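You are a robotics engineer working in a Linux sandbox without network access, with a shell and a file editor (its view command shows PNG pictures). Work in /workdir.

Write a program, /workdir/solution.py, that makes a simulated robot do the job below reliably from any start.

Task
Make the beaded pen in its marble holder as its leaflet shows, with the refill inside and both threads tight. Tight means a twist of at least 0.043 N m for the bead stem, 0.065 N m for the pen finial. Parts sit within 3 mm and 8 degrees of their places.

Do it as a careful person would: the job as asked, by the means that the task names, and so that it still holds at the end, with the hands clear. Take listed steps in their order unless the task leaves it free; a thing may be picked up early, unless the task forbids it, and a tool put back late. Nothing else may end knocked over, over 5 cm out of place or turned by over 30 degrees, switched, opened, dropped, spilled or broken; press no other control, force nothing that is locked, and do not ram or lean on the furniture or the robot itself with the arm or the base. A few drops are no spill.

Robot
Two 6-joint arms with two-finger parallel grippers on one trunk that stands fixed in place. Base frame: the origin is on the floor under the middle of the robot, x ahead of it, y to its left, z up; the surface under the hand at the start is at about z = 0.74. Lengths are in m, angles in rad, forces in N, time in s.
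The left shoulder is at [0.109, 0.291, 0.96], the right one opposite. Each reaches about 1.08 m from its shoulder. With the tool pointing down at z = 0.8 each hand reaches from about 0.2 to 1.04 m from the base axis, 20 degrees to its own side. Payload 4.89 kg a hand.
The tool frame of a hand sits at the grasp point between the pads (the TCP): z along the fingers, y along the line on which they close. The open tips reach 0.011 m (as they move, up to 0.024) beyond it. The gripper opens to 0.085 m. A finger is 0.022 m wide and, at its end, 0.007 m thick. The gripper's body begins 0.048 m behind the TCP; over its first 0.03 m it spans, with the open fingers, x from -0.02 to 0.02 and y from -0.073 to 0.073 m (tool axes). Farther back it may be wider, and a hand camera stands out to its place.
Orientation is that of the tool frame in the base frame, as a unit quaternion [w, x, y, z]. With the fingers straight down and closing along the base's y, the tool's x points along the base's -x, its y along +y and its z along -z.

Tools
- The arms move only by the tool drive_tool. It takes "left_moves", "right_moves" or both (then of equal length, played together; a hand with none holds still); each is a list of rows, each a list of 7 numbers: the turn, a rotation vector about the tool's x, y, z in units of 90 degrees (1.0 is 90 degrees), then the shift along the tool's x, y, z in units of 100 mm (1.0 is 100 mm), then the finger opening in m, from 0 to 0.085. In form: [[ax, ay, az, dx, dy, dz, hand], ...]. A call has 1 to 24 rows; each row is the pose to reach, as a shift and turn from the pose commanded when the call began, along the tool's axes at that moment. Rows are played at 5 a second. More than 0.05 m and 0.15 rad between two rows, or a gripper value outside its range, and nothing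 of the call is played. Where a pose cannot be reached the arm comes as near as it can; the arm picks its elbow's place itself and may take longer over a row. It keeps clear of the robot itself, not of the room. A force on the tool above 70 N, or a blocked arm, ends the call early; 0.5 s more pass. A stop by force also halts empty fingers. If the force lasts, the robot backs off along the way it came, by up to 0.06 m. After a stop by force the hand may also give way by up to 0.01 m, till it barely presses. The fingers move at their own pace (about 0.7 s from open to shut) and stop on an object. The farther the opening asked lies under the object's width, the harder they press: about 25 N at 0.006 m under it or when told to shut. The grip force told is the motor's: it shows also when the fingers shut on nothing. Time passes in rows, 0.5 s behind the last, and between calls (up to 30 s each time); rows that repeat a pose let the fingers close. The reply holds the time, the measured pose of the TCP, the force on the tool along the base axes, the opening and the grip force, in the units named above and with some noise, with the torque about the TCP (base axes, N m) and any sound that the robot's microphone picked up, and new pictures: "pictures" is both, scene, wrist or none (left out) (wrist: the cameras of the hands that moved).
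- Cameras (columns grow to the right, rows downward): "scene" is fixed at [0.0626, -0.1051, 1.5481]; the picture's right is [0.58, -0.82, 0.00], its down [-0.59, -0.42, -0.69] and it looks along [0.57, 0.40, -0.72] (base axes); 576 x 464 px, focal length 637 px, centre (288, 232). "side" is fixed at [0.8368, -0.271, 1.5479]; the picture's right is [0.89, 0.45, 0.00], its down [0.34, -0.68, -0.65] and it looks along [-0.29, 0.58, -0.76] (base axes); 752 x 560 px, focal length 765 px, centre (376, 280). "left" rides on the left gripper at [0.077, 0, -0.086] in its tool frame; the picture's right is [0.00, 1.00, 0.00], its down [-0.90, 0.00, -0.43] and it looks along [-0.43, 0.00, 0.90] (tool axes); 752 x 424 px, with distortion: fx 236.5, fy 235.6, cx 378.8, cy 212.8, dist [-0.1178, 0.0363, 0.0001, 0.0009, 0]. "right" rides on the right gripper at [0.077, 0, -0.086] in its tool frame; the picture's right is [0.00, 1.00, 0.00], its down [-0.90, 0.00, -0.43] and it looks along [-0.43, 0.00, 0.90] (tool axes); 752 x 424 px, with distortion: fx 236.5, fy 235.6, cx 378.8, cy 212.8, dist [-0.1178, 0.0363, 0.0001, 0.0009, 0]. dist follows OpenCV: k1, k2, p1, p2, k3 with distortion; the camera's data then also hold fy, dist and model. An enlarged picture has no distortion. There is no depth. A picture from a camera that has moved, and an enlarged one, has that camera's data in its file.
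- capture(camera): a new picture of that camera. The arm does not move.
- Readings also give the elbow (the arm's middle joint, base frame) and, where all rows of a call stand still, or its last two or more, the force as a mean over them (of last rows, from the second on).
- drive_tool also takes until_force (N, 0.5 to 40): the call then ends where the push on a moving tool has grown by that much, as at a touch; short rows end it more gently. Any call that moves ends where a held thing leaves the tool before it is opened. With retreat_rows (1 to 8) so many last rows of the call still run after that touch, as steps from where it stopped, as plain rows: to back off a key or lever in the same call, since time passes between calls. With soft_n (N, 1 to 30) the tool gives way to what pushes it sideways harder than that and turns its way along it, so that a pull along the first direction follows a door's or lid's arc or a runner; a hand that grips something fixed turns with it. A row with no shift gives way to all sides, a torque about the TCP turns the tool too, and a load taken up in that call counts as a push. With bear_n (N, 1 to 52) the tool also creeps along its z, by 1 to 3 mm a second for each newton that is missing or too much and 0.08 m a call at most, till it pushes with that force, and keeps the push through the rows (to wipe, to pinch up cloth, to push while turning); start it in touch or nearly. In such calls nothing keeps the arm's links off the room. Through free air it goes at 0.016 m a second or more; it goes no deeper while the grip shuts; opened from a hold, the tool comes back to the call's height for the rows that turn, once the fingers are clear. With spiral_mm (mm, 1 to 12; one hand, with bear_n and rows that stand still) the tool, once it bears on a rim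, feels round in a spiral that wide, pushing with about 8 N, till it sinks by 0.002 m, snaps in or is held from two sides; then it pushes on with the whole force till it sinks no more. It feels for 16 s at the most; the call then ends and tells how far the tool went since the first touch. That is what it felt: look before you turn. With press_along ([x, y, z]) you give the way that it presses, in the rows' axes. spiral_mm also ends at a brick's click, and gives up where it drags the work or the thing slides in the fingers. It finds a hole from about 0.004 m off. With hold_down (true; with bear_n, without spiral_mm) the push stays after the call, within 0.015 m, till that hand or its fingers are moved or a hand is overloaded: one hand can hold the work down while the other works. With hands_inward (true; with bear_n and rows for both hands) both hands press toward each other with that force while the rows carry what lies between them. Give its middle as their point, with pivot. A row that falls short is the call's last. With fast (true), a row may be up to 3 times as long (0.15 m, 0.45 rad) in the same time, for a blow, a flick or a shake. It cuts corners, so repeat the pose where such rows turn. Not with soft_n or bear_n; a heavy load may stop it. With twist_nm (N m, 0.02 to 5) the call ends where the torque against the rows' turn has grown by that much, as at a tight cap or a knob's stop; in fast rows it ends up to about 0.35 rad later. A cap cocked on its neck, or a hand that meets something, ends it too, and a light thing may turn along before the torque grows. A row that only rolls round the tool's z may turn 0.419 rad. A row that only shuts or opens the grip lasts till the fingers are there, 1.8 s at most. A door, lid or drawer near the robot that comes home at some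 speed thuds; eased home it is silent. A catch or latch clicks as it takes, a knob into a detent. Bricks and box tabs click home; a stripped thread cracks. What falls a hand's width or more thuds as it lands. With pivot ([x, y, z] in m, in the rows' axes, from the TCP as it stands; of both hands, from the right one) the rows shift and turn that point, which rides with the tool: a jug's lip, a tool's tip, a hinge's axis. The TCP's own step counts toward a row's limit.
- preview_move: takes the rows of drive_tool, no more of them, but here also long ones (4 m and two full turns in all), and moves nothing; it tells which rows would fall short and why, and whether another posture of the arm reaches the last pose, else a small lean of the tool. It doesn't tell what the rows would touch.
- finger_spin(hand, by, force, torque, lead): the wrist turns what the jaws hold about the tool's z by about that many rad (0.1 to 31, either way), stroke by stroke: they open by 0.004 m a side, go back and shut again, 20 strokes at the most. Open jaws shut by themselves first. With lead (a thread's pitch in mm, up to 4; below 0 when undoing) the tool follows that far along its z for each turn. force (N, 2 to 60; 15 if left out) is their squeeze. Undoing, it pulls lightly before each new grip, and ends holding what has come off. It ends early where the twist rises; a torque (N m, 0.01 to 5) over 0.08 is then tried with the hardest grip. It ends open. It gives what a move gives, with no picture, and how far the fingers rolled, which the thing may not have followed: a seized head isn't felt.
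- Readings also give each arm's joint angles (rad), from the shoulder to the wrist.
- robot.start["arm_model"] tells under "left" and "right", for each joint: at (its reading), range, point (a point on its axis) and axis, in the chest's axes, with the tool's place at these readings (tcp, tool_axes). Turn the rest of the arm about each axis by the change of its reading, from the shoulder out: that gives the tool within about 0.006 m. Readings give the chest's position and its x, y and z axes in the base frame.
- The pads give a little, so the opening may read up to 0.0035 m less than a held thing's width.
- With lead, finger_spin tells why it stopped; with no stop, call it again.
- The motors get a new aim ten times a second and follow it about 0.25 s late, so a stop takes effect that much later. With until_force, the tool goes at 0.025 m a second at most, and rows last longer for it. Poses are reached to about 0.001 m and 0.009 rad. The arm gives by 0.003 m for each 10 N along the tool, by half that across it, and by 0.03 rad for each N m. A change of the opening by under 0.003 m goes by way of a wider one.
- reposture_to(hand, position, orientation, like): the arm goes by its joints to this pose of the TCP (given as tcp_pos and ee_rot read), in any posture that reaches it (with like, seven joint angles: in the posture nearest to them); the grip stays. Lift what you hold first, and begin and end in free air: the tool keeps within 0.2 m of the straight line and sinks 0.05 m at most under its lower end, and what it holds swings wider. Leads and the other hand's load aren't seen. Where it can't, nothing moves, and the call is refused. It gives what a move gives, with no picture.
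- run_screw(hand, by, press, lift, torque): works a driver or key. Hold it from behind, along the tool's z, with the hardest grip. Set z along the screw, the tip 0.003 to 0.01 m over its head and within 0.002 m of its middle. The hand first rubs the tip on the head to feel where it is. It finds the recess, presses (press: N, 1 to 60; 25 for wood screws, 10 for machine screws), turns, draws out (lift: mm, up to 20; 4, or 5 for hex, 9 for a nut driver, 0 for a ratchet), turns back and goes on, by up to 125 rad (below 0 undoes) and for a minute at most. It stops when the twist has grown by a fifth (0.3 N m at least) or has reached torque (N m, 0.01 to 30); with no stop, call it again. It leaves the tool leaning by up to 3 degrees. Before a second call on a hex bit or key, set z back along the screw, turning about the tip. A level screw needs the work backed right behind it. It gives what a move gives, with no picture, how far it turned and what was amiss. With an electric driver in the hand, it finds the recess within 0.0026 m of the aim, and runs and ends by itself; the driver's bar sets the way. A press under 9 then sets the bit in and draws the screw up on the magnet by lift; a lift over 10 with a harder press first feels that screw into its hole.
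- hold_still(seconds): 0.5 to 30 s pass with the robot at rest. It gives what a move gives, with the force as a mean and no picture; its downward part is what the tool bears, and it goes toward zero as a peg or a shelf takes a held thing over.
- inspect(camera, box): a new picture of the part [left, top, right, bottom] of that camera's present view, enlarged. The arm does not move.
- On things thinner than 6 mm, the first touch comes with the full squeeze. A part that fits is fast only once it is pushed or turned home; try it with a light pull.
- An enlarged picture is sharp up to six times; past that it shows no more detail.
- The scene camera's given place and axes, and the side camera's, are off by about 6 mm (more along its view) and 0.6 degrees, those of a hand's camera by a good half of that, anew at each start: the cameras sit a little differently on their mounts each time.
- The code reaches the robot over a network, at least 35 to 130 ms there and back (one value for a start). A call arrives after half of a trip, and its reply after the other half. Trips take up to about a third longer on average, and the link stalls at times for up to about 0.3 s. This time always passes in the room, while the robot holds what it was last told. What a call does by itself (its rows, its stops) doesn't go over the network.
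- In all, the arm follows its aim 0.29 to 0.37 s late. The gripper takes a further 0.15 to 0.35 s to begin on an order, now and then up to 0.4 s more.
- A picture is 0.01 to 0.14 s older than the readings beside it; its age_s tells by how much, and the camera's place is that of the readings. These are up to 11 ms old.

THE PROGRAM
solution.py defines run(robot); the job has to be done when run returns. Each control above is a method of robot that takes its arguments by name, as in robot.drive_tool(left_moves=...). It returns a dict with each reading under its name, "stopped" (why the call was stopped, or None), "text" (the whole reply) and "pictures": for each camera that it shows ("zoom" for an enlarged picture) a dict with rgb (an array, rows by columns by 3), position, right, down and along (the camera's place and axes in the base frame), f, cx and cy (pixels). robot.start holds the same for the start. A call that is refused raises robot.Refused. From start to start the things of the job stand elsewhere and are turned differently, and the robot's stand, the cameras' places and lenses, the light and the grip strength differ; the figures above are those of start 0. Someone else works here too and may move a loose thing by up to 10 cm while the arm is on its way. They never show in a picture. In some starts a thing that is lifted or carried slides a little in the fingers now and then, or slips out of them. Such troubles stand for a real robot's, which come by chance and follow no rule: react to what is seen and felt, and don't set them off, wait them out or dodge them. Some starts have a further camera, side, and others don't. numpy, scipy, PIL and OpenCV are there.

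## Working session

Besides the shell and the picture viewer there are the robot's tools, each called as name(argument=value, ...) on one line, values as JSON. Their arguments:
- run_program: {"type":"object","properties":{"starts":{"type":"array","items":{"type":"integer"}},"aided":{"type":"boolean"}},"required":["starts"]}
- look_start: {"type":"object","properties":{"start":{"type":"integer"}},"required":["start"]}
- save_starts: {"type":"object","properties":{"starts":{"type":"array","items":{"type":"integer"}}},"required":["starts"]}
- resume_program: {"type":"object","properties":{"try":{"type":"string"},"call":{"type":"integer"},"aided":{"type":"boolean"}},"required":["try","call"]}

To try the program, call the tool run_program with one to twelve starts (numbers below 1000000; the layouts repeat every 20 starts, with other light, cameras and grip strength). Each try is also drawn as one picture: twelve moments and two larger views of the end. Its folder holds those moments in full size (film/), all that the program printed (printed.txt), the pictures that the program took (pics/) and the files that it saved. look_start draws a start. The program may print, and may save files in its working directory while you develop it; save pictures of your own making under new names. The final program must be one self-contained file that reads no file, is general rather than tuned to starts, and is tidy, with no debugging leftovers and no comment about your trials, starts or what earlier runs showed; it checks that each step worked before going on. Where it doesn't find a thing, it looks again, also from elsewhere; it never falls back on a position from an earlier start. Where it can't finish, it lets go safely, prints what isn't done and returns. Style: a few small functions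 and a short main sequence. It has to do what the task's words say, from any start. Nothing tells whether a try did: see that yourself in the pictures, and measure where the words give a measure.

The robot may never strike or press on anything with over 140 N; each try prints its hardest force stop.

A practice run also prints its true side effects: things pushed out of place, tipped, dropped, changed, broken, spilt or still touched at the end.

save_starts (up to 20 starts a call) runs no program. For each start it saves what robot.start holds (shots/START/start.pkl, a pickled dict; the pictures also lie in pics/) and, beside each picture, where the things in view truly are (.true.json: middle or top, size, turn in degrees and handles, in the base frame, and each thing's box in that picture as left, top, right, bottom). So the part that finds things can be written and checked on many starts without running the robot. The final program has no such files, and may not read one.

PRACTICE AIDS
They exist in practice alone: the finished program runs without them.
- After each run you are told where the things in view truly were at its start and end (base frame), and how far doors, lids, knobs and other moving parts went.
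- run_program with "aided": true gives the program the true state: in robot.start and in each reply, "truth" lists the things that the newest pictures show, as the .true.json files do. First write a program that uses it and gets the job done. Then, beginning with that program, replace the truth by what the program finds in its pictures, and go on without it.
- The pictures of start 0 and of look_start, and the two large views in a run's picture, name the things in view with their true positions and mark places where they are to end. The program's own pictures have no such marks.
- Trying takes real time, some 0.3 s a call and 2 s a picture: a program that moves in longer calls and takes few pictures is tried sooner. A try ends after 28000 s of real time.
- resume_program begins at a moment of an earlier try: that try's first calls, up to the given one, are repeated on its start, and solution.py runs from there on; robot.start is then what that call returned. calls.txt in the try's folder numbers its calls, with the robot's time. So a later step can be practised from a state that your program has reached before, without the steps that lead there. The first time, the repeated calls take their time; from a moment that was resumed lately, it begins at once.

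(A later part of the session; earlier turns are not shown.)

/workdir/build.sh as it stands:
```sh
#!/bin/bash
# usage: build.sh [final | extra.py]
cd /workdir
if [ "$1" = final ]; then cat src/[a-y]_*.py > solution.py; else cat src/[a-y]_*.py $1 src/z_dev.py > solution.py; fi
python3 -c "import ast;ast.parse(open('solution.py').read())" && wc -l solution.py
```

```bash
cd /workdir; sed -n 1,300p src/e_job.py
```

```text
# ---------------------------------------------------------------- getting ready

class Bench:
    """The two hands, and what is known of the table and of the pen so far."""

    def __init__(self, robot):
        self.robot, self.left, self.right = robot, Hand(robot, 'left'), Hand(robot, 'right')
        self.survey = self.holder = None
        self.stack, self.misses = [], []


def look_over_table(bench, attempt):
    """Maps the table from high up; each attempt is from another place, and some look out to the far side."""
    middle = np.array([0.70, 0.27, 0]) if bench.holder is None else bench.holder
    dx, dy, tilt = [(0.03, 0.02, 0.22), (-0.03, -0.1, -0.05), (0.08, 0.14, 0.22), (-0.03, 0.14, -0.05),
                    (-0.05, -0.08, 0.22)][attempt % 5]
    bench.left.travel(at_height(middle + [dx, dy, 0], TABLE + 0.37), 0.0, tilt)
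    bench.survey = Survey(bench.left.picture([141, 0, 611, 240]))


def find_holder(bench):
    for attempt in range(5):
        look_over_table(bench, attempt)
        place = bench.survey.holder()
        if place is not None:
            bench.left.travel(at_height(place, TRAVEL), 0.0)
            view = bench.left.look(at_height(place, HOLDER_TOP), margin=0.022)
            pose, score = locate([view], HOLDER, Pose(place, Z), 0.012)
            if score > 0.48:
                bench.holder = pose.foot
                return
    raise Failed('the holder is not found')


def fit_mount(views, mount, holder):
    """The camera's mount and the holder's place on which all views of the bore agree."""
    spread = np.array([0.003, 0.003, 0.007, 0.006, 0.006, 0.006])

    def assume(x):
        for view in views:
            view.remount(mount + x[:6] * spread)
        return holder + np.r_[x[6:], 0] * 1e-3

    def misses(x, pixels):
        bore = at_height(assume(x), HOLDER_TOP)
        return np.concatenate([x[:6]] + [(view.project(bore) - pixel) / view.scale(bore) / 2e-4
                                         for view, pixel in zip(views, pixels)])

    x = np.zeros(8)
    for reach in (0.02, 0.008, 0.004):
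        poses, scores = zip(*(locate([view], HOLDER, Pose(assume(x), Z), reach) for view in views))
        fit = least_squares(misses, x, args=[[view.project(top_of(HOLDER, pose)) for view, pose in zip(views, poses)]])
        x = fit.x
    if min(scores) < 0.4 or np.abs(fit.fun[6:]).max() > 5:
        raise Failed('the views of the holder do not agree')
    return mount + x[:6] * spread, assume(x)


def get_ready(bench, part):
    """Finds the holder, and with it how the left camera truly sits on its mount."""
    hand, given_mount, views = bench.left, bench.left.mount, []
    park_right_hand(bench)
    find_holder(bench)
    for z, stops in ((TRAVEL, [(0, 0), (0.14, 0), (-0.12, 0), (0, 1.6)]), (BARREL_TOP, [(0, 1.6), (0, 0), (0, -1.6)])):
        for side, yaw in stops:
            hand.go(within_reach(at_height(bench.holder + side * Y, z)), yaw, opening=OPEN)
            views.append(hand.look(bench.holder + height(part) * Z, margin=0.018))
        hand.mount, bench.holder = fit_mount(views, given_mount, bench.holder)
        hand.wide_view.remount(hand.mount)
    look_over_table(bench, 0)


# ---------------------------------------------------------------- fetching parts

FINGER = 0.024
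TIPPING_YAW, TIPPING_TILT, ASIDE_YAW = -2.4, 1.1, 0.8
# For each long part: its hole's place along the block, and the heights of its foot and of the grip.
BLOCK_SLOTS = {'stem': (-0.045, 0.027, 0.096), 'refill': (0.0, 0.010, 0.049), 'barrel': (0.045, 0.004, 0.062)}


def sight(hand, part, pose, reach, floor=0.0):
    """Looks for a part near that pose; gives the view, the pose found and its score."""
    view = hand.look(at_height(pose.foot, max(floor, TABLE)), top_of(part, pose), margin=0.012 + reach)
    return view, *locate([view], part, pose, reach, floor)


def tcp_for(part, pose, grip, z):
    """Where the TCP is when the fingertips are at the part, at height z."""
    tips = at_height(middle_of(part, pose), z + 0.011 * abs(grip.tilt)) - grip.offset * downward(grip.yaw)[:, 0]
    return tips - FINGER * downward(grip.yaw, grip.tilt)[:, 2]


def take(hand, part, pose, grip, z):
    """Grips the part with the fingertips at height z and lifts it clear; tells whether it has it."""
    if not hand.move(tcp_for(part, pose, grip, z), step=0.008, until_force=4):
        return False
    hand.grip(0.0)
    if hand.width < 0.0015:
        hand.release()
        return False
    held = hand.to_tool(pose)
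    hand.held = Pose(held.foot * [1, 0, 1], unit(held.axis * [1, 0, 1]))
    hand.taken_at = hand.aim[0], grip.yaw, grip.tilt
    hand.go(hand.aim[0] + 0.035 * Z, step=0.012)
    return True


def take_from_block(hand, part, middle, row):
    slot, foot, grip_z = BLOCK_SLOTS[part.name]
    pose = Pose(at_height(middle + slot * row, TABLE + foot), Z)
    grip = Grip(np.arctan2(row[1], row[0]) - np.copysign(0.4, row[1]))
    hand.travel(at_height(pose.foot, TABLE + 0.168), grip.yaw, opening=OPEN)
    _, pose, score = sight(hand, part, pose, 0.014, BLOCK_TOP)
    if score < 0.5 or not hand.move(tcp_for(part, pose, grip, TABLE + grip_z), until_force=4):
        return False
    _, pose, score = sight(hand, part, pose, 0.005, BLOCK_TOP)
    return score > 0.5 and take(hand, part, pose, grip, TABLE + grip_z)


def fetch_from_block(bench, part):
    for attempt in range(6):
        if attempt:
            look_over_table(bench, attempt - 1)
        block = bench.survey.block()
        if block and take_from_block(bench.left, part, *block):
            return
    raise Failed('it is not found in the block')


def colour_of(view, part, pose):
    """The colour of a small part's upper side."""
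    if pose.axis[2] > 0.5:
        points = circle(top_of(part, pose) - 0.1 * height(part) * pose.axis, 0.68 * radius(part), pose.axis)
    else:
        points = circle(middle_of(part, pose) + 0.6 * radius(part) * Z, 0.65 * radius(part))
    return np.median(view.colours(points[None])[0], 0)


def has_colour(view, part, pose):
    """Whether what is on the table at that pose has this part's colour rather than another's."""
    table_colour = np.median(view.colours(circle(at_height(pose.foot, TABLE), 0.02)[None])[0], 0)
    seen = tint(colour_of(view, part, pose), table_colour)
    return min(SMALL_PARTS, key=lambda other: tint_gap(other, seen)) is part and tint_gap(part, seen) < 0.45


def sight_on_table(hand, part, place, reach):
    """Looks for a small part near that place, standing or lying; gives the view, the pose found and its score."""
    view, pose, score = sight(hand, part, Pose(at_height(place, TABLE), Z), reach)
    if score < 0.8:
        middle = at_height(pose.foot, TABLE + radius(part))
        lying, lying_score = max((locate([view], part, Pose(middle - height(part) / 2 * axis, axis), 0.006)
                                  for axis in circle(0, 1, count=24)), key=lambda found: found[1])
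        if lying_score > max(score + 0.07, 0.65):
            return view, lying, lying_score
    return view, pose, score


def plain(pose, grip):
    return pose.axis[2] > 0.5 and not grip.tilt and not grip.offset


def tippable(part, pose, grip):
    """Whether a lying part in this grip comes upright when the hand tips back."""
    top_ahead = pose.axis @ downward(grip.yaw)[:, 0]
    return grip.offset < 0 and (top_ahead if part is FINIAL else abs(top_ahead)) > 0.9


def room(place, grip, things, box):
    """How far the things stay from a box of the hand (its x, z and half sides); below 0, they reach into it."""
    middle = place + downward(grip.yaw, grip.tilt) @ [box[0] - grip.offset, 0, box[1]]
    outside = np.abs((things - middle[:2]) @ downward(grip.yaw)[:2, :2]) - box[2:]
    return np.linalg.norm(outside.clip(0), axis=1).min(initial=0.02) - 5e-6 * (outside < 0).all(1).sum()


def grips_for(part, pose):
    """The grips to choose from. For a part beyond the upright hand's reach, the fingers point out to it."""
    def reaches(grip):
        over = tcp_for(part, pose, grip, TABLE + 0.04)
        return np.allclose(within_reach(over, grip.yaw, grip.tilt), over)

    heading = np.arctan2(pose.axis[1], pose.axis[0])
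    yaws = np.linspace(-2.4, 2.4, 33) if pose.axis[2] > 0.5 else heading + np.pi / 2 * np.arange(-3, 4)
    ways = product((0.0, -0.12), (0.0, -0.007, 0.007)) if reaches(Grip(0.0)) else [(-0.3, 0.005), (-0.45, 0.006)]
    grips = [Grip(yaw, *way) for way in ways for yaw in yaws if abs(yaw) < 2.45]
    return list(filter(reaches, grips)) or grips


def best_grip(bench, part, pose, view=None):
    """The grip with most room, unlike those that have missed; one that saves work later is preferred."""
    place, pen = middle_of(part, pose), bench.holder[None, :2]
    low = circle(bench.holder, 0.04, count=240)[:, :2]
    if view:
        seen = Map(view, place, 0.00025, 160).things(0.002, place, radius(part) + 0.007, 0.04)
        low = np.r_[low, seen[cdist(seen, pen)[:, 0] > 0.052]]

    def merit(grip):
        fingers = 1e3 * room(place, grip, low, (0, 0, 0.011, 0.023))
        body = 1e3 * min(room(place, grip, pen, box) for box in ((0, -0.08, 0.02, 0.073), (0.03, -0.12, 0.07, 0.028)))
        handy = plain(pose, grip) or tippable(part, pose, grip)
        missed = sum(abs(grip.yaw - miss.yaw) < 0.5 and grip[1:] == miss[1:] for miss in bench.misses)
        return (min(fingers, 3) + 0.1 * min(fingers, 12) + 0.1 * body - 100 * (body < 14) - 5 * (body < 18)
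                + 2.5 * handy - 4 * missed - 0.15 * abs(grip.yaw) + 4 * grip.tilt)

    return max(grips_for(part, pose), key=merit)


def set_aside(bench, upright):
    """Sets the held part down on a free place, as it is or tipped so that it falls upright."""
    pos, _, tilt = bench.left.taken_at
    near = np.array([max(bench.holder[0] - 0.08, 0.52), bench.holder[1] - 0.14, TABLE])
    place = bench.survey.free_place(near, -downward(TIPPING_YAW)[:, 0])
    if upright:
        bench.left.set_down(place + 0.0215 * Z, TIPPING_YAW, TIPPING_TILT)
    else:
        bench.left.set_down(at_height(place, pos[2]), ASIDE_YAW, tilt)


def come_close(bench, part, pose, view):
    """Brings the open fingers just over a small part; gives their grip and the pose seen from there, or None."""
    hand = bench.left
    for _ in range(2):
        grip, expected = best_grip(bench, part, pose, view), pose
        over = tcp_for(part, pose, grip, TABLE + 0.026)
        hand.travel(at_height(over, TRAVEL), grip.yaw, grip.tilt)
        if not hand.move(over, until_force=4):
            return grip, None
        _, pose, score = sight_on_table(hand, part, middle_of(part, pose), 0.006)
        if score < 0.5 or abs(pose.axis @ expected.axis) > 0.9:
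            break
    return grip, pose if score > 0.5 else None


def take_from_table(bench, part, place):
    """Takes a small part; tells whether it is in the hand now, upright and in a plain grip."""
    hand, grip = bench.left, best_grip(bench, part, Pose(place, Z))
    hand.travel(at_height(place, TRAVEL), grip.yaw, grip.tilt, OPEN)
    view, pose, score = sight_on_table(hand, part, place, 0.014)
    if score < 0.5 or not has_colour(view, part, pose):
        return False
    grip, pose = come_close(bench, part, pose, view)
    if pose is None or not take(hand, part, pose, grip, TABLE + 0.002):
        bench.misses.append(grip)
    elif not plain(pose, grip):
        set_aside(bench, tippable(part, pose, grip))
    return bool(hand.held)


def fetch_from_table(bench, part):
    bench.misses = []
    for attempt in range(8):
        if attempt:
            look_over_table(bench, attempt - 1)
        for sighting in bench.survey.likely(part, attempt):
            if take_from_table(bench, part, sighting.place):
                return bench.survey.strike_off(sighting)
    raise Failed('it is not found on the table')


# ---------------------------------------------------------------- putting parts on

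def raised(part, by):
    *bodies, rings = ([(r, h + by) for r, h in body] for body in (*part.bodies, part.rings))
    return Part(part.name, bodies, rings)


def stack_top(bench):
    return COLLAR_TOP + sum(height(part) for part in bench.stack)


def pen_model(bench):
    """The bare rod and what it rises from, over a foot on the table."""
    top = stack_top(bench) - TABLE
    below = bench.stack[-1] if bench.stack else Part('collar', STEM.bodies[:1], STEM.rings)
    below = raised(below, top - height(below))
    rod = [(0.0014, top), (0.0014, ROD_TOP - TABLE - 0.002), (0.0004, ROD_TOP - TABLE)]
    return Part('pen', below.bodies + [rod], below.rings)


STANDING_BARREL = raised(BARREL, BARREL_TOP - TABLE - height(BARREL))


def sight_target(bench, target, yaws, gap):
    """Hovers with the held part over the target, and finds the target's top and axis from each of the yaws."""
    hand = bench.left
    for attempt in range(3):
        if attempt and not at_pen(bench.right):
            find_holder(bench)
        top, views = bench.holder + height(target) * Z, []
        hand.travel(top + (gap + hand.held.foot[2]) * Z, yaws[0])
        for yaw in yaws:
            if yaw != hand.yaw:
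                hand.roll(yaw)
            lowest = at_height(top, stack_top(bench) - 0.012 if target.name == 'pen' else top[2] - 0.01)
            views.append(hand.look(lowest, top, margin=0.016))
        if target is HOLDER:
            pose, score = locate(views, target, Pose(bench.holder, Z), 0.006)
        else:
            pose, score = locate(views, target, Pose(bench.holder, Z), 0.008 if target.name == 'pen' else 0.004,
                                 HOLDER_TOP, PEN_HINGE, lean=0.01)
        if score > 0.35:
```

```bash
cd /workdir; sed -n 300,600p src/e_job.py; cat src/z_dev.py
```

```text
        if score > 0.35:
            top = top_of(target, pose)
            return Pose(top, Z if target is HOLDER else unit(top - at_height(bench.holder, PEN_HINGE)))
    raise Failed(f'the {target.name} is not found')


def sight_held(hand, part):
    """Finds how the part sits in the fingers. If it seems nearer to the camera, it has slid down them."""
    held, ahead = hand.to_world(hand.held), hand.rot[:, 0]
    view = hand.look(held.foot, top_of(part, held), margin=0.013)
    pose, _ = locate([view], part, held, 0.004, lean=0.005)
    shift = (middle_of(part, pose) - middle_of(part, held)) @ ahead
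    if shift > 0.001:
        ray = middle_of(part, pose) - view.pos
        pose, _ = refine([view], part, Pose(pose.foot - ray * shift / (ray @ ahead), pose.axis), lean=0.005)
    if shift > -0.0012:
        hand.held = hand.to_tool(pose)


def lower_into(hand, mouth, depth, force):
    """Lowers the held part's foot along the mouth's axis, by that depth at most; gives how deep it went."""
    hanging = downward(hand.yaw, hand.tilt) @ hand.held.foot
    for _ in range(3):
        if not hand.move(mouth.foot + 0.003 * mouth.axis - hanging, step=0.005, until_force=force + 1):
            return 0.0
        if np.linalg.norm(np.cross(hand.to_world(hand.held).foot - mouth.foot, mouth.axis)) < 0.0007:
            break
    hand.move(mouth.foot - depth * mouth.axis - hanging, step=0.004, until_force=force)
    return (mouth.foot - hand.to_world(hand.held).foot) @ mouth.axis


def bring(bench, part, target, yaws, gap, depth, enough, force):
    """Sets the held part into or onto the target, trying anew while it stops short of enough depth."""
    for _ in range(4):
        mouth = sight_target(bench, target, yaws, gap)
        sight_held(bench.left, part)
        reached = lower_into(bench.left, mouth, depth, force)
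        if reached > enough:
            return mouth
        bench.left.go(bench.left.aim[0] + (max(reached, 0) + gap) * Z, step=0.01)
    raise Failed(f'it does not fit the {target.name}')


def bring_and_let_go(bench, *way):
    """A part that slips on the way may still fall into place, so that is left to the look that follows."""
    with suppress(Slipped):
        bring(bench, *way)
    bench.left.release()
    bench.left.rise()


def views_of_pen(bench, part, back=0.0):
    """Views of a part of the standing pen from two sides in turn, each with the pose found and its score."""
    hand, top = bench.left, bench.holder + height(part) * Z
    lowest = at_height(top, max(HOLDER_TOP, TABLE + min(h for _, h in part.bodies[0])))
    for yaw in (hand.yaw, hand.yaw - np.copysign(1.2, hand.yaw)):
        hand.travel(at_height(top, TRAVEL) - back * downward(yaw)[:, 0], yaw)
        view = hand.look(top, lowest, margin=0.016)
        yield view, *locate([view], part, Pose(bench.holder, Z), 0.007, HOLDER_TOP, PEN_HINGE, lean=0.01)


def stand_barrel(bench, part):
    fetch_from_block(bench, part)
    bring_and_let_go(bench, part, HOLDER, [bench.left.yaw], 0.02, 0.039, 0.022, 8)
    if not any(score > 0.65 for _, _, score in views_of_pen(bench, STANDING_BARREL)):
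        raise Failed('it is not seen in the holder')


def shows_refill(bench, view, barrel):
    """Whether the refill's blue end is seen down the barrel's mouth."""
    end = top_of(STANDING_BARREL, barrel) - 0.01 * Z
    inside = np.stack([circle(end, size) for size in (0.001, 0.002, 0.003, 0.004)])
    blues = [tint(colour, bench.survey.table_colour) @ [-1, 1, 0] for colour in view.colours(inside).reshape(-1, 3)]
    return np.percentile(blues, 90) > 0.3


def drop_in_refill(bench, part):
    hand = bench.left
    fetch_from_block(bench, part)
    bring_and_let_go(bench, part, STANDING_BARREL, [hand.yaw], 0.02, hand.held.foot[2] - 0.026, 0.025, 3)
    if not any(shows_refill(bench, view, pose) for view, pose, _ in views_of_pen(bench, STANDING_BARREL, 0.045)):
        raise Failed('it is not seen in the barrel')


def shows_bead(bench, part, view, pose):
    """Whether the top of the stack has this bead's colour, and not that of the bead before."""
    seated = Pose(pose.foot + (stack_top(bench) - TABLE) * pose.axis, pose.axis)
    seen = tint(colour_of(view, part, seated), np.median(view.rgb.reshape(-1, 3), 0))
    return tint_gap(part, seen) < min([0.45] + [tint_gap(before, seen) for before in bench.stack[-1:]])


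def thread_bead(bench, part):
    hand, seat = bench.left, stack_top(bench)
    fetch_from_table(bench, part)
    first, depth = np.clip(hand.yaw, -1.3, 1.3), min(ROD_TOP - seat - 0.001, hand.held.foot[2] + 0.042)
    bring_and_let_go(bench, part, pen_model(bench), [first, first - np.copysign(1.4, first)], 0.019, depth, 0.007, 3)
    if not any(score > 0.45 and shows_bead(bench, part, view, pose)
               for view, pose, score in views_of_pen(bench, raised(part, seat - TABLE))):
        raise Failed('it is not seen on the stem')
    bench.stack.append(part)


# ---------------------------------------------------------------- the threads

PARK, PARK_YAW, LEVEL = np.array([0.56, -0.22, 1.0]), 0.35 - np.pi, np.pi / 2 - 0.2


def park_right_hand(bench):
    """Turns the right hand level, out of the left one's way."""
    hand = bench.right
    x, y, z, w = Rotation.from_matrix(downward(PARK_YAW, LEVEL)).as_quat().tolist()
    hand.read(bench.robot.reposture_to(hand='right', position=PARK.tolist(), orientation=[w, x, y, z],
                                       like=[0.05, 0.1, 0, 2.2, 0.5, -1.4, 0]))
    hand.aim_here()


def at_pen(right_hand):
    return right_hand.pos[2] < ROD_TOP


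def heading_to_pen(bench):
    """The direction from the right shoulder to the pen."""
    return np.arctan2(bench.holder[1] + LEFT_SHOULDER[1], bench.holder[0] - LEFT_SHOULDER[0])


def hold_barrel(bench):
    hand, yaw = bench.right, heading_to_pen(bench) - np.pi
    ahead = downward(yaw, LEVEL)[:, 2]
    grip = at_height(bench.holder, TABLE + 0.063) - 0.01 * ahead
    hand.go(grip - 0.1 * ahead + 0.04 * Z, yaw, opening=0.04)
    hand.go(grip - 0.045 * ahead)
    if not hand.move(grip, step=0.01, until_force=4):
        raise Failed('the right hand does not get round the barrel')
    hand.go(grip)
    hand.grip(0.0)
    if not 0.008 < hand.width < 0.014:
        raise Failed('the right hand does not hold the barrel')


def free_barrel(bench):
    hand = bench.right
    hand.grip(0.04)
    hand.go(hand.aim[0] - 0.07 * hand.rot[:, 2], step=0.02)
    hand.go(PARK, PARK_YAW)


def start_thread(bench, part, target, yaws, gap, enough):
    """Has the right hand hold the barrel, and sets the held part on its thread."""
    sight_target(bench, target, yaws[:1], gap)
    hold_barrel(bench)
    return bring(bench, part, target, yaws, gap, 0.006, enough, 3)


def run_down(hand, turns, pitch, squeeze, slid=0.0):
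    """Spins the held part down its thread, stroke by stroke, and ends with the fingers open."""
    width, hand.held = hand.width, None
    for stroke in range(int(np.ceil(turns * 2 * np.pi / 5))):
        if stroke:
            hand.roll(2.5, sink=slid * (stroke == 1))
        hand.grip(max(0.0, width - squeeze))
        hand.roll(-2.5, sink=pitch * 5 / (2 * np.pi))
        hand.grip(width + 0.008)


def twist(bench):
    """The torque on the pen's threads, as both wrists felt it at the left hand's last call."""
    felt = bench.left.reply
    left, right = (felt[hand.side + '_ft_torque'] - np.cross(bench.holder - hand.pos, felt[hand.side + '_force'])
                   for hand in (bench.left, bench.right))
    return (left - right)[2] / 2


def tighten(bench, point, step, needed):
    """Grips and turns about the upright through point, step by step, till the twist is surely over the needed one."""
    hand = bench.left
    first_yaw, opening, lever = hand.yaw, hand.opening, hand.aim[1].T @ (point - hand.aim[0])

    def swing(yaw):
        hand.move(point - downward(yaw, hand.tilt) @ lever, yaw)

    for _ in range(8):
        hand.grip(0.0)
        if hand.width < 0.008:
            raise Slipped('it is not on its thread')
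        felt = [0.0] * 12
        for _ in range(36):
            swing(hand.yaw - step * (felt[-1] < needed + 0.04))
            felt.append(twist(bench))
            if len(felt) > 14 and any(np.mean(felt[-n:]) > needed + 0.052 / np.sqrt(n) for n in (3, 6, 12)):
                return
        hand.grip(opening)
        for yaw in np.linspace(hand.yaw, first_yaw, 4)[1:]:
            swing(yaw)
    raise Failed('it does not get tight')


def screw_in_stem(bench, part):
    hand = bench.left
    fetch_from_block(bench, part)
    mouth = start_thread(bench, part, STANDING_BARREL, [heading_to_pen(bench) + 1.5], 0.025, 0.002)
    run_down(hand, 3.9, 0.0008, 0.006)
    collar, yaw = at_height(mouth.foot, COLLAR_TOP - 0.0055), heading_to_pen(bench) - 1.2
    grip = collar - 0.017 * downward(yaw, -0.5)[:, 2]
    hand.travel(grip + 0.03 * Z, yaw, -0.5, opening=0.024)
    hand.move(grip, step=0.008, until_force=3)
    hand.go(grip)
    tighten(bench, collar, 0.05, 0.043)
    hand.grip(0.024)
    hand.rise()
    free_barrel(bench)


def screw_on_finial(bench, part):
    hand = bench.left
    fetch_from_table(bench, part)
    mouth = start_thread(bench, part, pen_model(bench), [1.0, 2.4], 0.019, 0.0007)
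    run_down(hand, 7.1, 0.00065, 0.003, slid=np.clip(hand.held.foot[2] - FINGER - 0.002, 0, 0.005))
    hand.roll(0.0)
    tighten(bench, at_height(mouth.foot, ROD_TOP), 0.035, 0.065)
    hand.grip(OPEN)
    hand.rise()
    free_barrel(bench)


# ---------------------------------------------------------------- the finished pen

FINISHED_PEN = raised(FINIAL, ROD_TOP - TABLE - 0.0064)._replace(name='finished pen')


def lean_of(bench, pen):
    """How far the pen's top is off the holder's axis, seen from two sides."""
    views = [view for view, _, _ in views_of_pen(bench, pen)]
    pose, score = locate(views, pen, Pose(bench.holder, Z), 0.007, HOLDER_TOP, PEN_HINGE, rise=0.001, lean=0.01)
    if score < 0.45:
        raise Failed('its finial is not seen')
    return at_height(top_of(pen, pose) - bench.holder, 0)


def leave_upright(bench, pen):
    """The pen has play in its holder. While it leans, a finger nudges its top past the upright.

    Every other nudge goes far enough to shift the pen's tip in the bore too.
    """
    hand, middle = bench.left, at_height(bench.holder, ROD_TOP + 0.02)
    for past in [0.0018, 0.0036] * 4:
        lean = lean_of(bench, pen)
        if np.linalg.norm(lean) < 0.0024:
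            return hand.travel(middle + 0.12 * Z, 0.0)
        hand.travel(middle + lean, np.arctan2(lean[1], lean[0]) % np.pi - np.pi / 2, opening=OPEN)
        hand.go(middle - (OPEN / 2 - radius(pen) + past) * unit(lean), step=0.002)
        hand.go(middle, step=0.004)
    raise Failed('it keeps leaning')


# ---------------------------------------------------------------- the job

def let_go(bench):
    """Puts back what the left hand still holds, and takes both hands clear."""
    hand, troubles = bench.left, (Failed, bench.robot.Refused)
    with suppress(*troubles):
        if hand.held:
            hand.set_down(*hand.taken_at)
    with suppress(*troubles):
        hand.release()
        hand.rise()
    with suppress(*troubles):
        if at_pen(bench.right):
            free_barrel(bench)


def do(bench, step, part):
    """Tries a step a few times, looking anew after each mishap; tells whether it is done."""
    for attempt in range(6):
        try:
            if attempt:
                find_holder(bench)
            step(bench, part)
            return True
        except (Failed, bench.robot.Refused) as error:
            print(f'Trouble with the {part.name}: {error}.')
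            let_go(bench)
    return False


def run(robot):
    bench = Bench(robot)
    steps = [(get_ready, HOLDER), (stand_barrel, BARREL), (drop_in_refill, REFILL), (screw_in_stem, STEM),
             *((thread_bead, part) for part in BEADS), (screw_on_finial, FINIAL), (leave_upright, FINISHED_PEN)]
    while steps and do(bench, *steps[0]):
        steps.pop(0)
    missing = [part.name for _, part in steps if part is not HOLDER]
    print(f'Not done, these are not in place: {", ".join(missing)}.' if missing else 'The pen is made.')


# ================================================================ development logging
import pickle as _pickle, sys as _sys, traceback as _tb, time as _time
np.set_printoptions(precision=1, suppress=True, linewidth=200)
_LOG, _FITS, _T, _OUT, _LY = [], [], [0.0], [], []
_print = print
def print(*a):
    _p('PRINT', *a)
    if not globals().get('_QUIET'): _print(*a)
def _p(*a):
    _OUT.append('%6.1f ' % _T[0] + ' '.join(str(x) for x in a))
class _Spy:
    def __init__(self, robot):
        self._r, self.Refused, self.n = robot, robot.Refused, 0
        self.start = dict(robot.start)
        if 'left' not in self.start.get('pictures', {}) or 'right' not in self.start.get('pictures', {}):
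            self.start['pictures'] = {s: robot.capture(camera=s)['pictures'][s] for s in ('left', 'right')}
    def __getattr__(self, name):
        f = getattr(self._r, name)
        def call(**kw):
            r = f(**kw); self.n += 1; self.last = r
            _T[0] = r.get('time', _T[0])
            if r['stopped'] and 'as was asked' not in r['stopped']: _p('STOP', r['stopped'], '|', r['text'][-300:].replace('\n', ' ; '))
            extra = [l for l in r['text'].split('\n') if 'sound' in l.lower() or 'heard' in l.lower()]
            if name not in ('inspect', 'capture'):
                side = 'right' if 'right_moves' in kw or kw.get('hand') == 'right' else 'left'
                _p('   #%d' % self.n, name[:5], side[0], len(kw.get(side + '_moves', [])), np.array(r[side + '_tcp_pos']) * 1000, 'F', r[side + '_force'], 'Tz', r['left_ft_torque'][2], r['right_ft_torque'][2], 'w', r[side + '_gripper_width'], 'g', r[side + '_grasp_force'], (r['stopped'] or '')[:60], *extra)
            return r
        return call
_picture = Hand.picture
def _pic(self, box):
    v = _picture(self, box); r = self.robot.last; p = dict(r['pictures']['zoom'])
    p['rgb'] = cv2.imencode('.png', p['rgb'])[1]
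    v.n = len(_LOG); v.truth = r.get('truth', [])
    _LOG.append(dict(pic=p, pos=self.pos, rot=self.rot, mount=self.mount.copy(), truth=v.truth, call=self.robot.n, by=_sys._getframe(2).f_code.co_name, width=self.width))
    return v
Hand.picture = _pic
_locate = locate
def locate(views, part, pose, reach, *a, **k):
    out, score = _locate(views, part, pose, reach, *a, **k)
    _FITS.append(dict(views=[v.n for v in views], part=tuple(part), guess=tuple(pose), reach=reach, a=a, k=k, out=tuple(out), score=score, by=_sys._getframe(1).f_code.co_name))
    if _sys._getframe(1).f_code.co_name == '<genexpr>' and part.name != 'holder':
        _LY.append((score, out)); _FITS.pop()
        if len(_LY) == 24:
            s, o = max(_LY, key=lambda x: x[0]); _LY.clear()
            _p('LYING score %.2f' % s, 'middle', middle_of(part, o) * 1000, 'heading %.2f' % np.arctan2(o.axis[1], o.axis[0]))
        return out, score
    key = 'stem' if part.name == 'pen' else part.name.split()[0]
    T = sorted((t for t in views[-1].truth if key in t['name']), key=lambda t: np.linalg.norm(t['centre'][:2] - out.foot[:2]))
    _p('FIT', len(_FITS) - 1, 'pic', [v.n for v in views], part.name, 'score %.2f' % score, 'moved', (out.foot - pose.foot) * 1000, 'foot', out.foot * 1000, 'top', (out.foot + height(part) * out.axis) * 1000, 'lean %.1f' % np.degrees(np.arccos(min(1, abs(out.axis[2])))),
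       *(['truth', T[0]['centre'], T[0].get('tilt'), T[0].get('foot_top_z')] if T else []))
    return out, score
def _trace(name):
    f = globals()[name]
    def g(*a, **k):
        r = f(*a, **k)
        _p('<' + name, *[x.name for x in a if isinstance(x, Part)], '->', np.round(r, 4).tolist() if isinstance(r, (float, np.ndarray)) else r if isinstance(r, (bool, np.bool_)) else np.round(r, 3).tolist() if isinstance(r, Grip) else '')
        return r
    globals()[name] = g
for _n in ('take', 'lower_into', 'twist', 'tighten', 'look_over_table', 'do', 'best_grip', 'set_aside', 'let_go', *globals().get('_MORE', ())):
    if _n in globals(): _trace(_n)
_Bench = Bench
def Bench(robot):
    global _B
    _B = _Bench(robot)
    return _B
_run = run
def run(robot):
    t0 = _time.time()
    try:
        globals().get('_main', _run)(_Spy(robot))
    except Exception:
        _p(_tb.format_exc()); _print(_tb.format_exc()[-1200:])
    finally:
        _p('mount', _B.left.mount * 1000, 'holder', _B.holder)
        open('trace.txt', 'w').write('\n'.join(_OUT) + '\n')
        _pickle.dump(dict(pics=_LOG, fits=_FITS), open('log.pkl', 'wb'))
        _print('sim %.0f s, real %.0f s, %d pictures' % (_T[0], _time.time() - t0, len(_LOG)))
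```

```bash
cd /workdir; cat dev/events.py; cat dev/x8.py; for s in 362 373 382; do echo == $s; grep -E "PRINT|<take|<best_grip|<set_aside|<look_over|LYING|STOP" runs/028_start$s/trace.txt | cut -c1-170 | head -90; done
```

```text
import sys,glob,re
for d in sorted(sum((glob.glob(f'/workdir/runs/{a}*') for a in sys.argv[1:]),[])):
    out=[];tw=[];g=0;n=0
    for l in open(d+'/trace.txt'):
        t=l.split()[0] if l.split() else ''
        m=re.search(r' g (\S+)',l)
        if m and ' l ' in l: g=max(g,float(m[1]))
        if 'STOP' in l: out.append(t+' '+l.split('STOP')[1][:70].strip())
        elif '-> False' in l or 'Traceback' in l or 'SLIP' in l: out.append(' '.join(l.split()))
        elif '<look_over' in l:
            n+=1
            if n>2: out.append(t+' survey')
        elif '<twist' in l: tw.append(float(l.split()[-1]))
        elif '<tighten' in l: out.append('tw(%d) %s'%(len(tw),' '.join('%.2f'%x for x in tw[-3:]))); tw=[]
        elif '<lower_into' in l: out.append('%.0f'%(1000*float(l.split()[-1])))
        elif re.search('sound|heard',l,re.I): out.append(t+' SOUND '+l.split(' g ')[-1][5:90].strip())
    print(d.split('/')[-1],'grip',g,' | '.join(out))


def _main(robot):
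    bench = Bench(robot); hand = bench.left
    get_ready(bench, HOLDER); stand_barrel(bench, BARREL)
    rng = np.random.default_rng(int(bench.holder[0] * 1e7))
    for part in (BRASS, TEAL, FINIAL, DAISY, WHITE):
        look_over_table(bench, 0)
        fetch_from_table(bench, part)
        home = hand.taken_at
        spot = at_height(bench.survey.free_place(np.array([bench.holder[0] - 0.08, bench.holder[1] - 0.14, TABLE]), -X), TABLE)
        hand.set_down(at_height(spot, home[0][2]), 0.0, 0.0)
        look_over_table(bench, 0)
        hand.travel(at_height(spot, TRAVEL), 0.0, opening=OPEN)
        view, pose, score = sight_on_table(hand, part, spot, 0.01)
        grip = Grip(0.0, -0.45, 0.006)
        hand.travel(tcp_for(part, pose, grip, TABLE + 0.026), 0.0, -0.45)
        if not take(hand, part, pose, grip, TABLE + 0.002):
            _print(part.name, 'not taken for the test'); continue
        a, d = rng.uniform(-0.42, -0.33), rng.uniform(0.915, 1.02)
        far = np.r_[LEFT_SHOULDER + d * np.array([np.cos(a), np.sin(a)]), TABLE]
        far[1] = max(far[1], bench.holder[1] - 0.2)
        hand.set_down(tcp_for(part, Pose(far, Z), Grip(a, -0.45, 0.006), TABLE + 0.002), a, -0.45)
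        t = _T[0]
        try:
            fetch_from_table(bench, part)
            _print(part.name, 'far', far[:2] * 1000, 'd %.3f' % d, 'fetched in %.0f s' % (_T[0] - t))
            hand.set_down(*home)
        except Failed as e:
            _print(part.name, 'far', far[:2] * 1000, 'd %.3f' % d, 'FAILED', e); let_go(bench)
== 362
   6.0 <look_over_table -> 
  43.1 <look_over_table -> 
  58.3 <take barrel -> True
  72.5 <look_over_table -> 
  72.5 <best_grip brass bead -> [0.0, 0.0, 0.0]
  77.5 <best_grip brass bead -> [0.0, 0.0, 0.0]
  91.3 <take brass bead -> True
 104.8 <look_over_table -> 
 117.6 <take brass bead -> True
 129.9 <best_grip brass bead -> [0.0, 0.0, 0.0]
 131.8 <best_grip brass bead -> [0.0, 0.0, 0.0]
 145.8 <take brass bead -> True
 159.3 <look_over_table -> 
 159.3 <best_grip teal bead -> [0.0, 0.0, 0.0]
 164.3 <best_grip teal bead -> [0.0, 0.0, 0.0]
 178.1 <take teal bead -> True
 191.8 <look_over_table -> 
 204.8 <take teal bead -> True
 216.9 <best_grip teal bead -> [0.0, 0.0, 0.0]
 218.8 LYING score 0.14 middle [738.7 112.3 747.6] heading 2.88
 222.8 <look_over_table -> 
 222.8 <best_grip teal bead -> [0.0, -0.3, 0.005]
 228.4 <best_grip teal bead -> [0.0, -0.3, 0.005]
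 242.2 <take teal bead -> True
 254.8 <set_aside -> 
 256.9 <look_over_table -> 
 256.9 <best_grip teal bead -> [0.0, 0.0, 0.0]
 261.6 <best_grip teal bead -> [0.0, 0.0, 0.0]
 275.3 <take teal bead -> True
 289.5 <look_over_table -> 
 289.5 <best_grip finial -> [0.0, 0.0, 0.0]
 293.2 LYING score 0.64 middle [766.  254.2 747. ] heading 1.05
 293.2 <best_grip finial -> [0.0, 0.0, 0.0]
 308.8 <take finial -> True
 322.4 <look_over_table -> 
 326.5 LYING score 0.64 middle [755.8 123.3 747. ] heading -0.79
 335.5 <take finial -> True
 349.7 <best_grip finial -> [0.0, 0.0, 0.0]
 352.0 LYING score 0.12 middle [743.  118.4 747. ] heading -1.57
 355.6 <look_over_table -> 
 355.6 <best_grip finial -> [0.0, 0.0, 0.0]
 360.5 LYING score 0.69 middle [659.4 186.9 747. ] heading 0.52
 360.5 <best_grip finial -> [0.0, 0.0, 0.0]
 364.8 LYING score 0.53 middle [707.7 -62.8 747. ] heading 0.00
 368.9 <look_over_table -> 
 368.9 <best_grip finial -> [0.0, -0.45, 0.006]
 373.6 LYING score 0.68 middle [999.3  36.9 747. ] heading -2.62
 373.6 <best_grip finial -> [0.0, -0.45, 0.006]
 389.3 <take finial -> True
 402.3 <set_aside -> 
 402.3 <best_grip finial -> [0.15, 0.0, 0.0]
 404.5 <best_grip finial -> [0.0, 0.0, 0.0]
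 407.7 LYING score 0.47 middle [ 579.3 -109.   747. ] heading 3.14
 407.7 <best_grip finial -> [0.0, 0.0, 0.0]
 413.2 LYING score 0.38 middle [579.7 418.5 747. ] heading 1.57
 417.2 <look_over_table -> 
 417.2 <best_grip finial -> [0.15, 0.0, 0.0]
 422.3 <best_grip finial -> [0.0, 0.0, 0.0]
 424.6 LYING score 0.63 middle [721.  144.5 747. ] heading 1.31
 424.6 <best_grip finial -> [0.0, 0.0, 0.0]
 440.1 <take finial -> True
 453.4 <look_over_table -> 
 453.4 <best_grip daisy bead -> [0.0, 0.0, 0.0]
 458.3 <best_grip daisy bead -> [0.0, 0.0, 0.0]
 472.3 <take daisy bead -> True
 485.9 <look_over_table -> 
 498.3 <take daisy bead -> True
 511.1 <best_grip daisy bead -> [0.0, 0.0, 0.0]
 513.3 LYING score 0.19 middle [772.3 128.5 749.7] heading 0.00
 517.5 <look_over_table -> 
 517.5 <best_grip daisy bead -> [0.3, 0.0, 0.0]
 522.1 LYING score 0.67 middle [916.3 186.7 749.7] heading -1.57
 522.1 <best_grip daisy bead -> [0.0, 0.0, 0.0]
 526.1 LYING score 0.42 middle [914.8 171.  749.7] heading 1.57
 529.9 <look_over_table -> 
 529.9 <best_grip daisy bead -> [0.0, -0.45, 0.006]
 535.5 <best_grip daisy bead -> [0.0, -0.45, 0.006]
 549.9 <take daisy bead -> True
 562.9 <set_aside -> 
 562.9 <best_grip daisy bead -> [0.0, 0.0, 0.0]
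 565.3 LYING score 0.57 middle [706.7 -41.2 749.7] heading 1.83
 565.3 <best_grip daisy bead -> [0.0, -0.3, 0.005]
 569.9 LYING score 0.45 middle [1081.4   28.5  749.7] heading 1.57
 569.9 <best_grip daisy bead -> [0.0, 0.0, 0.0]
 574.4 LYING score 0.61 middle [741.  -39.6 749.7] heading 1.57
 579.7 <look_over_table -> 
 579.7 <best_grip daisy bead -> [0.0, 0.0, 0.0]
 585.2 <best_grip daisy bead -> [0.0, 0.0, 0.0]
 594.5 LYING score 0.64 middle [724.7 142.6 749.7] heading -1.57
 604.1 <take daisy bead -> True
== 373
   6.1 <look_over_table -> 
  43.9 <look_over_table -> 
  60.0 <take barrel -> True
  78.8 <look_over_table -> 
  78.8 <best_grip brass bead -> [0.0, 0.0, 0.0]
  83.5 <best_grip brass bead -> [0.0, 0.0, 0.0]
  97.6 <take brass bead -> True
 111.9 <look_over_table -> 
 124.4 <take brass bead -> True
 137.5 <best_grip brass bead -> [-0.75, 0.0, 0.0]
 139.4 <best_grip brass bead -> [0.75, 0.0, 0.0]
 151.0 LYING score 0.60 middle [801.7 228.2 746.4] heading 0.79
 160.5 <take brass bead -> True
 175.2 <look_over_table -> 
 175.2 <best_grip teal bead -> [0.0, 0.0, 0.0]
 180.0 <best_grip teal bead -> [0.0, 0.0, 0.0]
 194.5 <take teal bead -> True
 210.3 <look_over_table -> 
 223.7 <take teal bead -> True
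 228.8 STOP stopped in row 4 (left hand): the held thing left the tool; the commanded pose is now the measured one | s allow a turn about the tool's z of: [2.793, -3.142]
== 382
   6.1 <look_over_table -> 
  41.1 <look_over_table -> 
  56.5 <take barrel -> True
  73.1 <look_over_table -> 
  73.1 <best_grip brass bead -> [0.0, 0.0, 0.0]
  78.3 <best_grip brass bead -> [0.0, 0.0, 0.0]
  92.3 <take brass bead -> True
 107.5 <look_over_table -> 
 119.8 <take brass bead -> True
 132.2 <best_grip brass bead -> [0.0, 0.0, 0.0]
 134.2 <best_grip brass bead -> [0.0, 0.0, 0.0]
 148.1 <take brass bead -> True
 162.1 <look_over_table -> 
 162.1 <best_grip teal bead -> [0.0, 0.0, 0.0]
 167.2 <best_grip teal bead -> [0.0, 0.0, 0.0]
 181.6 <take teal bead -> True
 197.1 <look_over_table -> 
 210.0 <take teal bead -> True
 222.5 <best_grip teal bead -> [0.0, 0.0, 0.0]
 224.4 LYING score 0.14 middle [740.8 117.  747.6] heading 3.14
 228.6 <look_over_table -> 
 228.6 <best_grip teal bead -> [0.0, -0.3, 0.005]
 235.2 <best_grip teal bead -> [0.0, -0.3, 0.005]
 249.8 <take teal bead -> True
 262.4 <set_aside -> 
 264.5 <look_over_table -> 
 264.5 <best_grip teal bead -> [0.0, 0.0, 0.0]
 268.8 <best_grip teal bead -> [0.0, 0.0, 0.0]
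 282.6 <take teal bead -> True
 296.7 <look_over_table -> 
 296.7 <best_grip finial -> [0.0, 0.0, 0.0]
 301.8 LYING score 0.64 middle [766.8 256.3 747. ] heading 1.31
 301.8 <best_grip finial -> [0.0, 0.0, 0.0]
 317.1 <take finial -> True
 332.2 <look_over_table -> 
 336.9 LYING score 0.66 middle [755.8 122.3 747. ] heading 0.79
 346.1 <take finial -> True
 358.8 <best_grip finial -> [0.0, 0.0, 0.0]
 361.9 LYING score 0.11 middle [745.2 119.9 747. ] heading -0.26
 366.1 <look_over_table -> 
 366.1 <best_grip finial -> [0.0, 0.0, 0.0]
 371.2 LYING score 0.70 middle [658.  187.8 747. ] heading -2.88
 371.2 <best_grip finial -> [0.0, 0.0, 0.0]
 376.4 LYING score 0.76 middle [583.6 534.6 747. ] heading 1.57
 381.2 <look_over_table -> 
 381.2 <best_grip finial -> [0.0, -0.45, 0.006]
 386.3 LYING score 0.68 middle [999.1  30.6 747. ] heading -2.62
 386.3 <best_grip finial -> [0.0, -0.45, 0.006]
 397.0 LYING score 0.84 middle [998.   29.4 747. ] heading 3.14
 397.0 <best_grip finial -> [0.0, -0.45, 0.006]
 412.2 LYING score 0.78 middle [997.7  29.6 747. ] heading 3.14
 420.9 <take finial -> True
 434.4 <set_aside -> 
 434.4 <best_grip finial -> [0.15, 0.0, 0.0]
 436.7 <best_grip finial -> [0.0, -0.3, 0.005]
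 439.5 LYING score 0.27 middle [1061.8   19.9  747. ] heading -1.57
 439.5 <best_grip finial -> [0.0, 0.0, 0.0]
 444.8 LYING score 0.49 middle [579.7 -81.7 747. ] heading 3.14
 450.3 <look_over_table -> 
 450.3 <best_grip finial -> [0.0, 0.0, 0.0]
 455.3 LYING score 0.64 middle [725.8 147.2 747. ] heading 1.31
 455.3 <best_grip finial -> [0.0, 0.0, 0.0]
 470.7 <take finial -> True
 485.0 <look_over_table -> 
 485.0 <best_grip daisy bead -> [0.0, 0.0, 0.0]
 489.6 <best_grip daisy bead -> [0.0, 0.0, 0.0]
 503.5 <take daisy bead -> True
 518.0 <look_over_table -> 
 531.1 <take daisy bead -> True
 542.9 <best_grip daisy bead -> [0.0, 0.0, 0.0]
 544.8 LYING score 0.20 middle [775.2 124.4 749.7] heading 0.00
 549.0 <look_over_table -> 
 549.0 <best_grip daisy bead -> [0.0, -0.3, 0.005]
 554.0 <best_grip daisy bead -> [0.0, -0.3, 0.005]
 567.5 <take daisy bead -> True
 580.6 <set_aside -> 
 580.6 <best_grip daisy bead -> [0.0, -0.3, 0.005]
 582.7 LYING score 0.40 middle [902.6  82.  749.7] heading 1.83
 587.2 <look_over_table -> 
 587.2 <best_grip daisy bead -> [0.0, 0.0, 0.0]
 592.3 <best_grip daisy bead -> [0.0, 0.0, 0.0]
 606.5 <take daisy bead -> True
 621.5 <look_over_table -> 
 621.5 <best_grip white bead -> [0.0, 0.0, 0.0]
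 626.2 LYING score 0.65 middle [767.3 255.2 747.6] heading 1.57
 630.6 <look_over_table -> 
 630.6 <best_grip white bead -> [0.0, 0.0, 0.0]
 634.9 LYING score 0.66 middle [767.  255.3 747.6] heading 1.83
 634.9 <best_grip white bead -> [1.05, 0.0, 0.0]
 639.9 LYING score 0.61 middle [870.5 223.8 747.6] heading -0.26
```

```bash
cd /workdir; ./build.sh
```

```text
1168 solution.py
```

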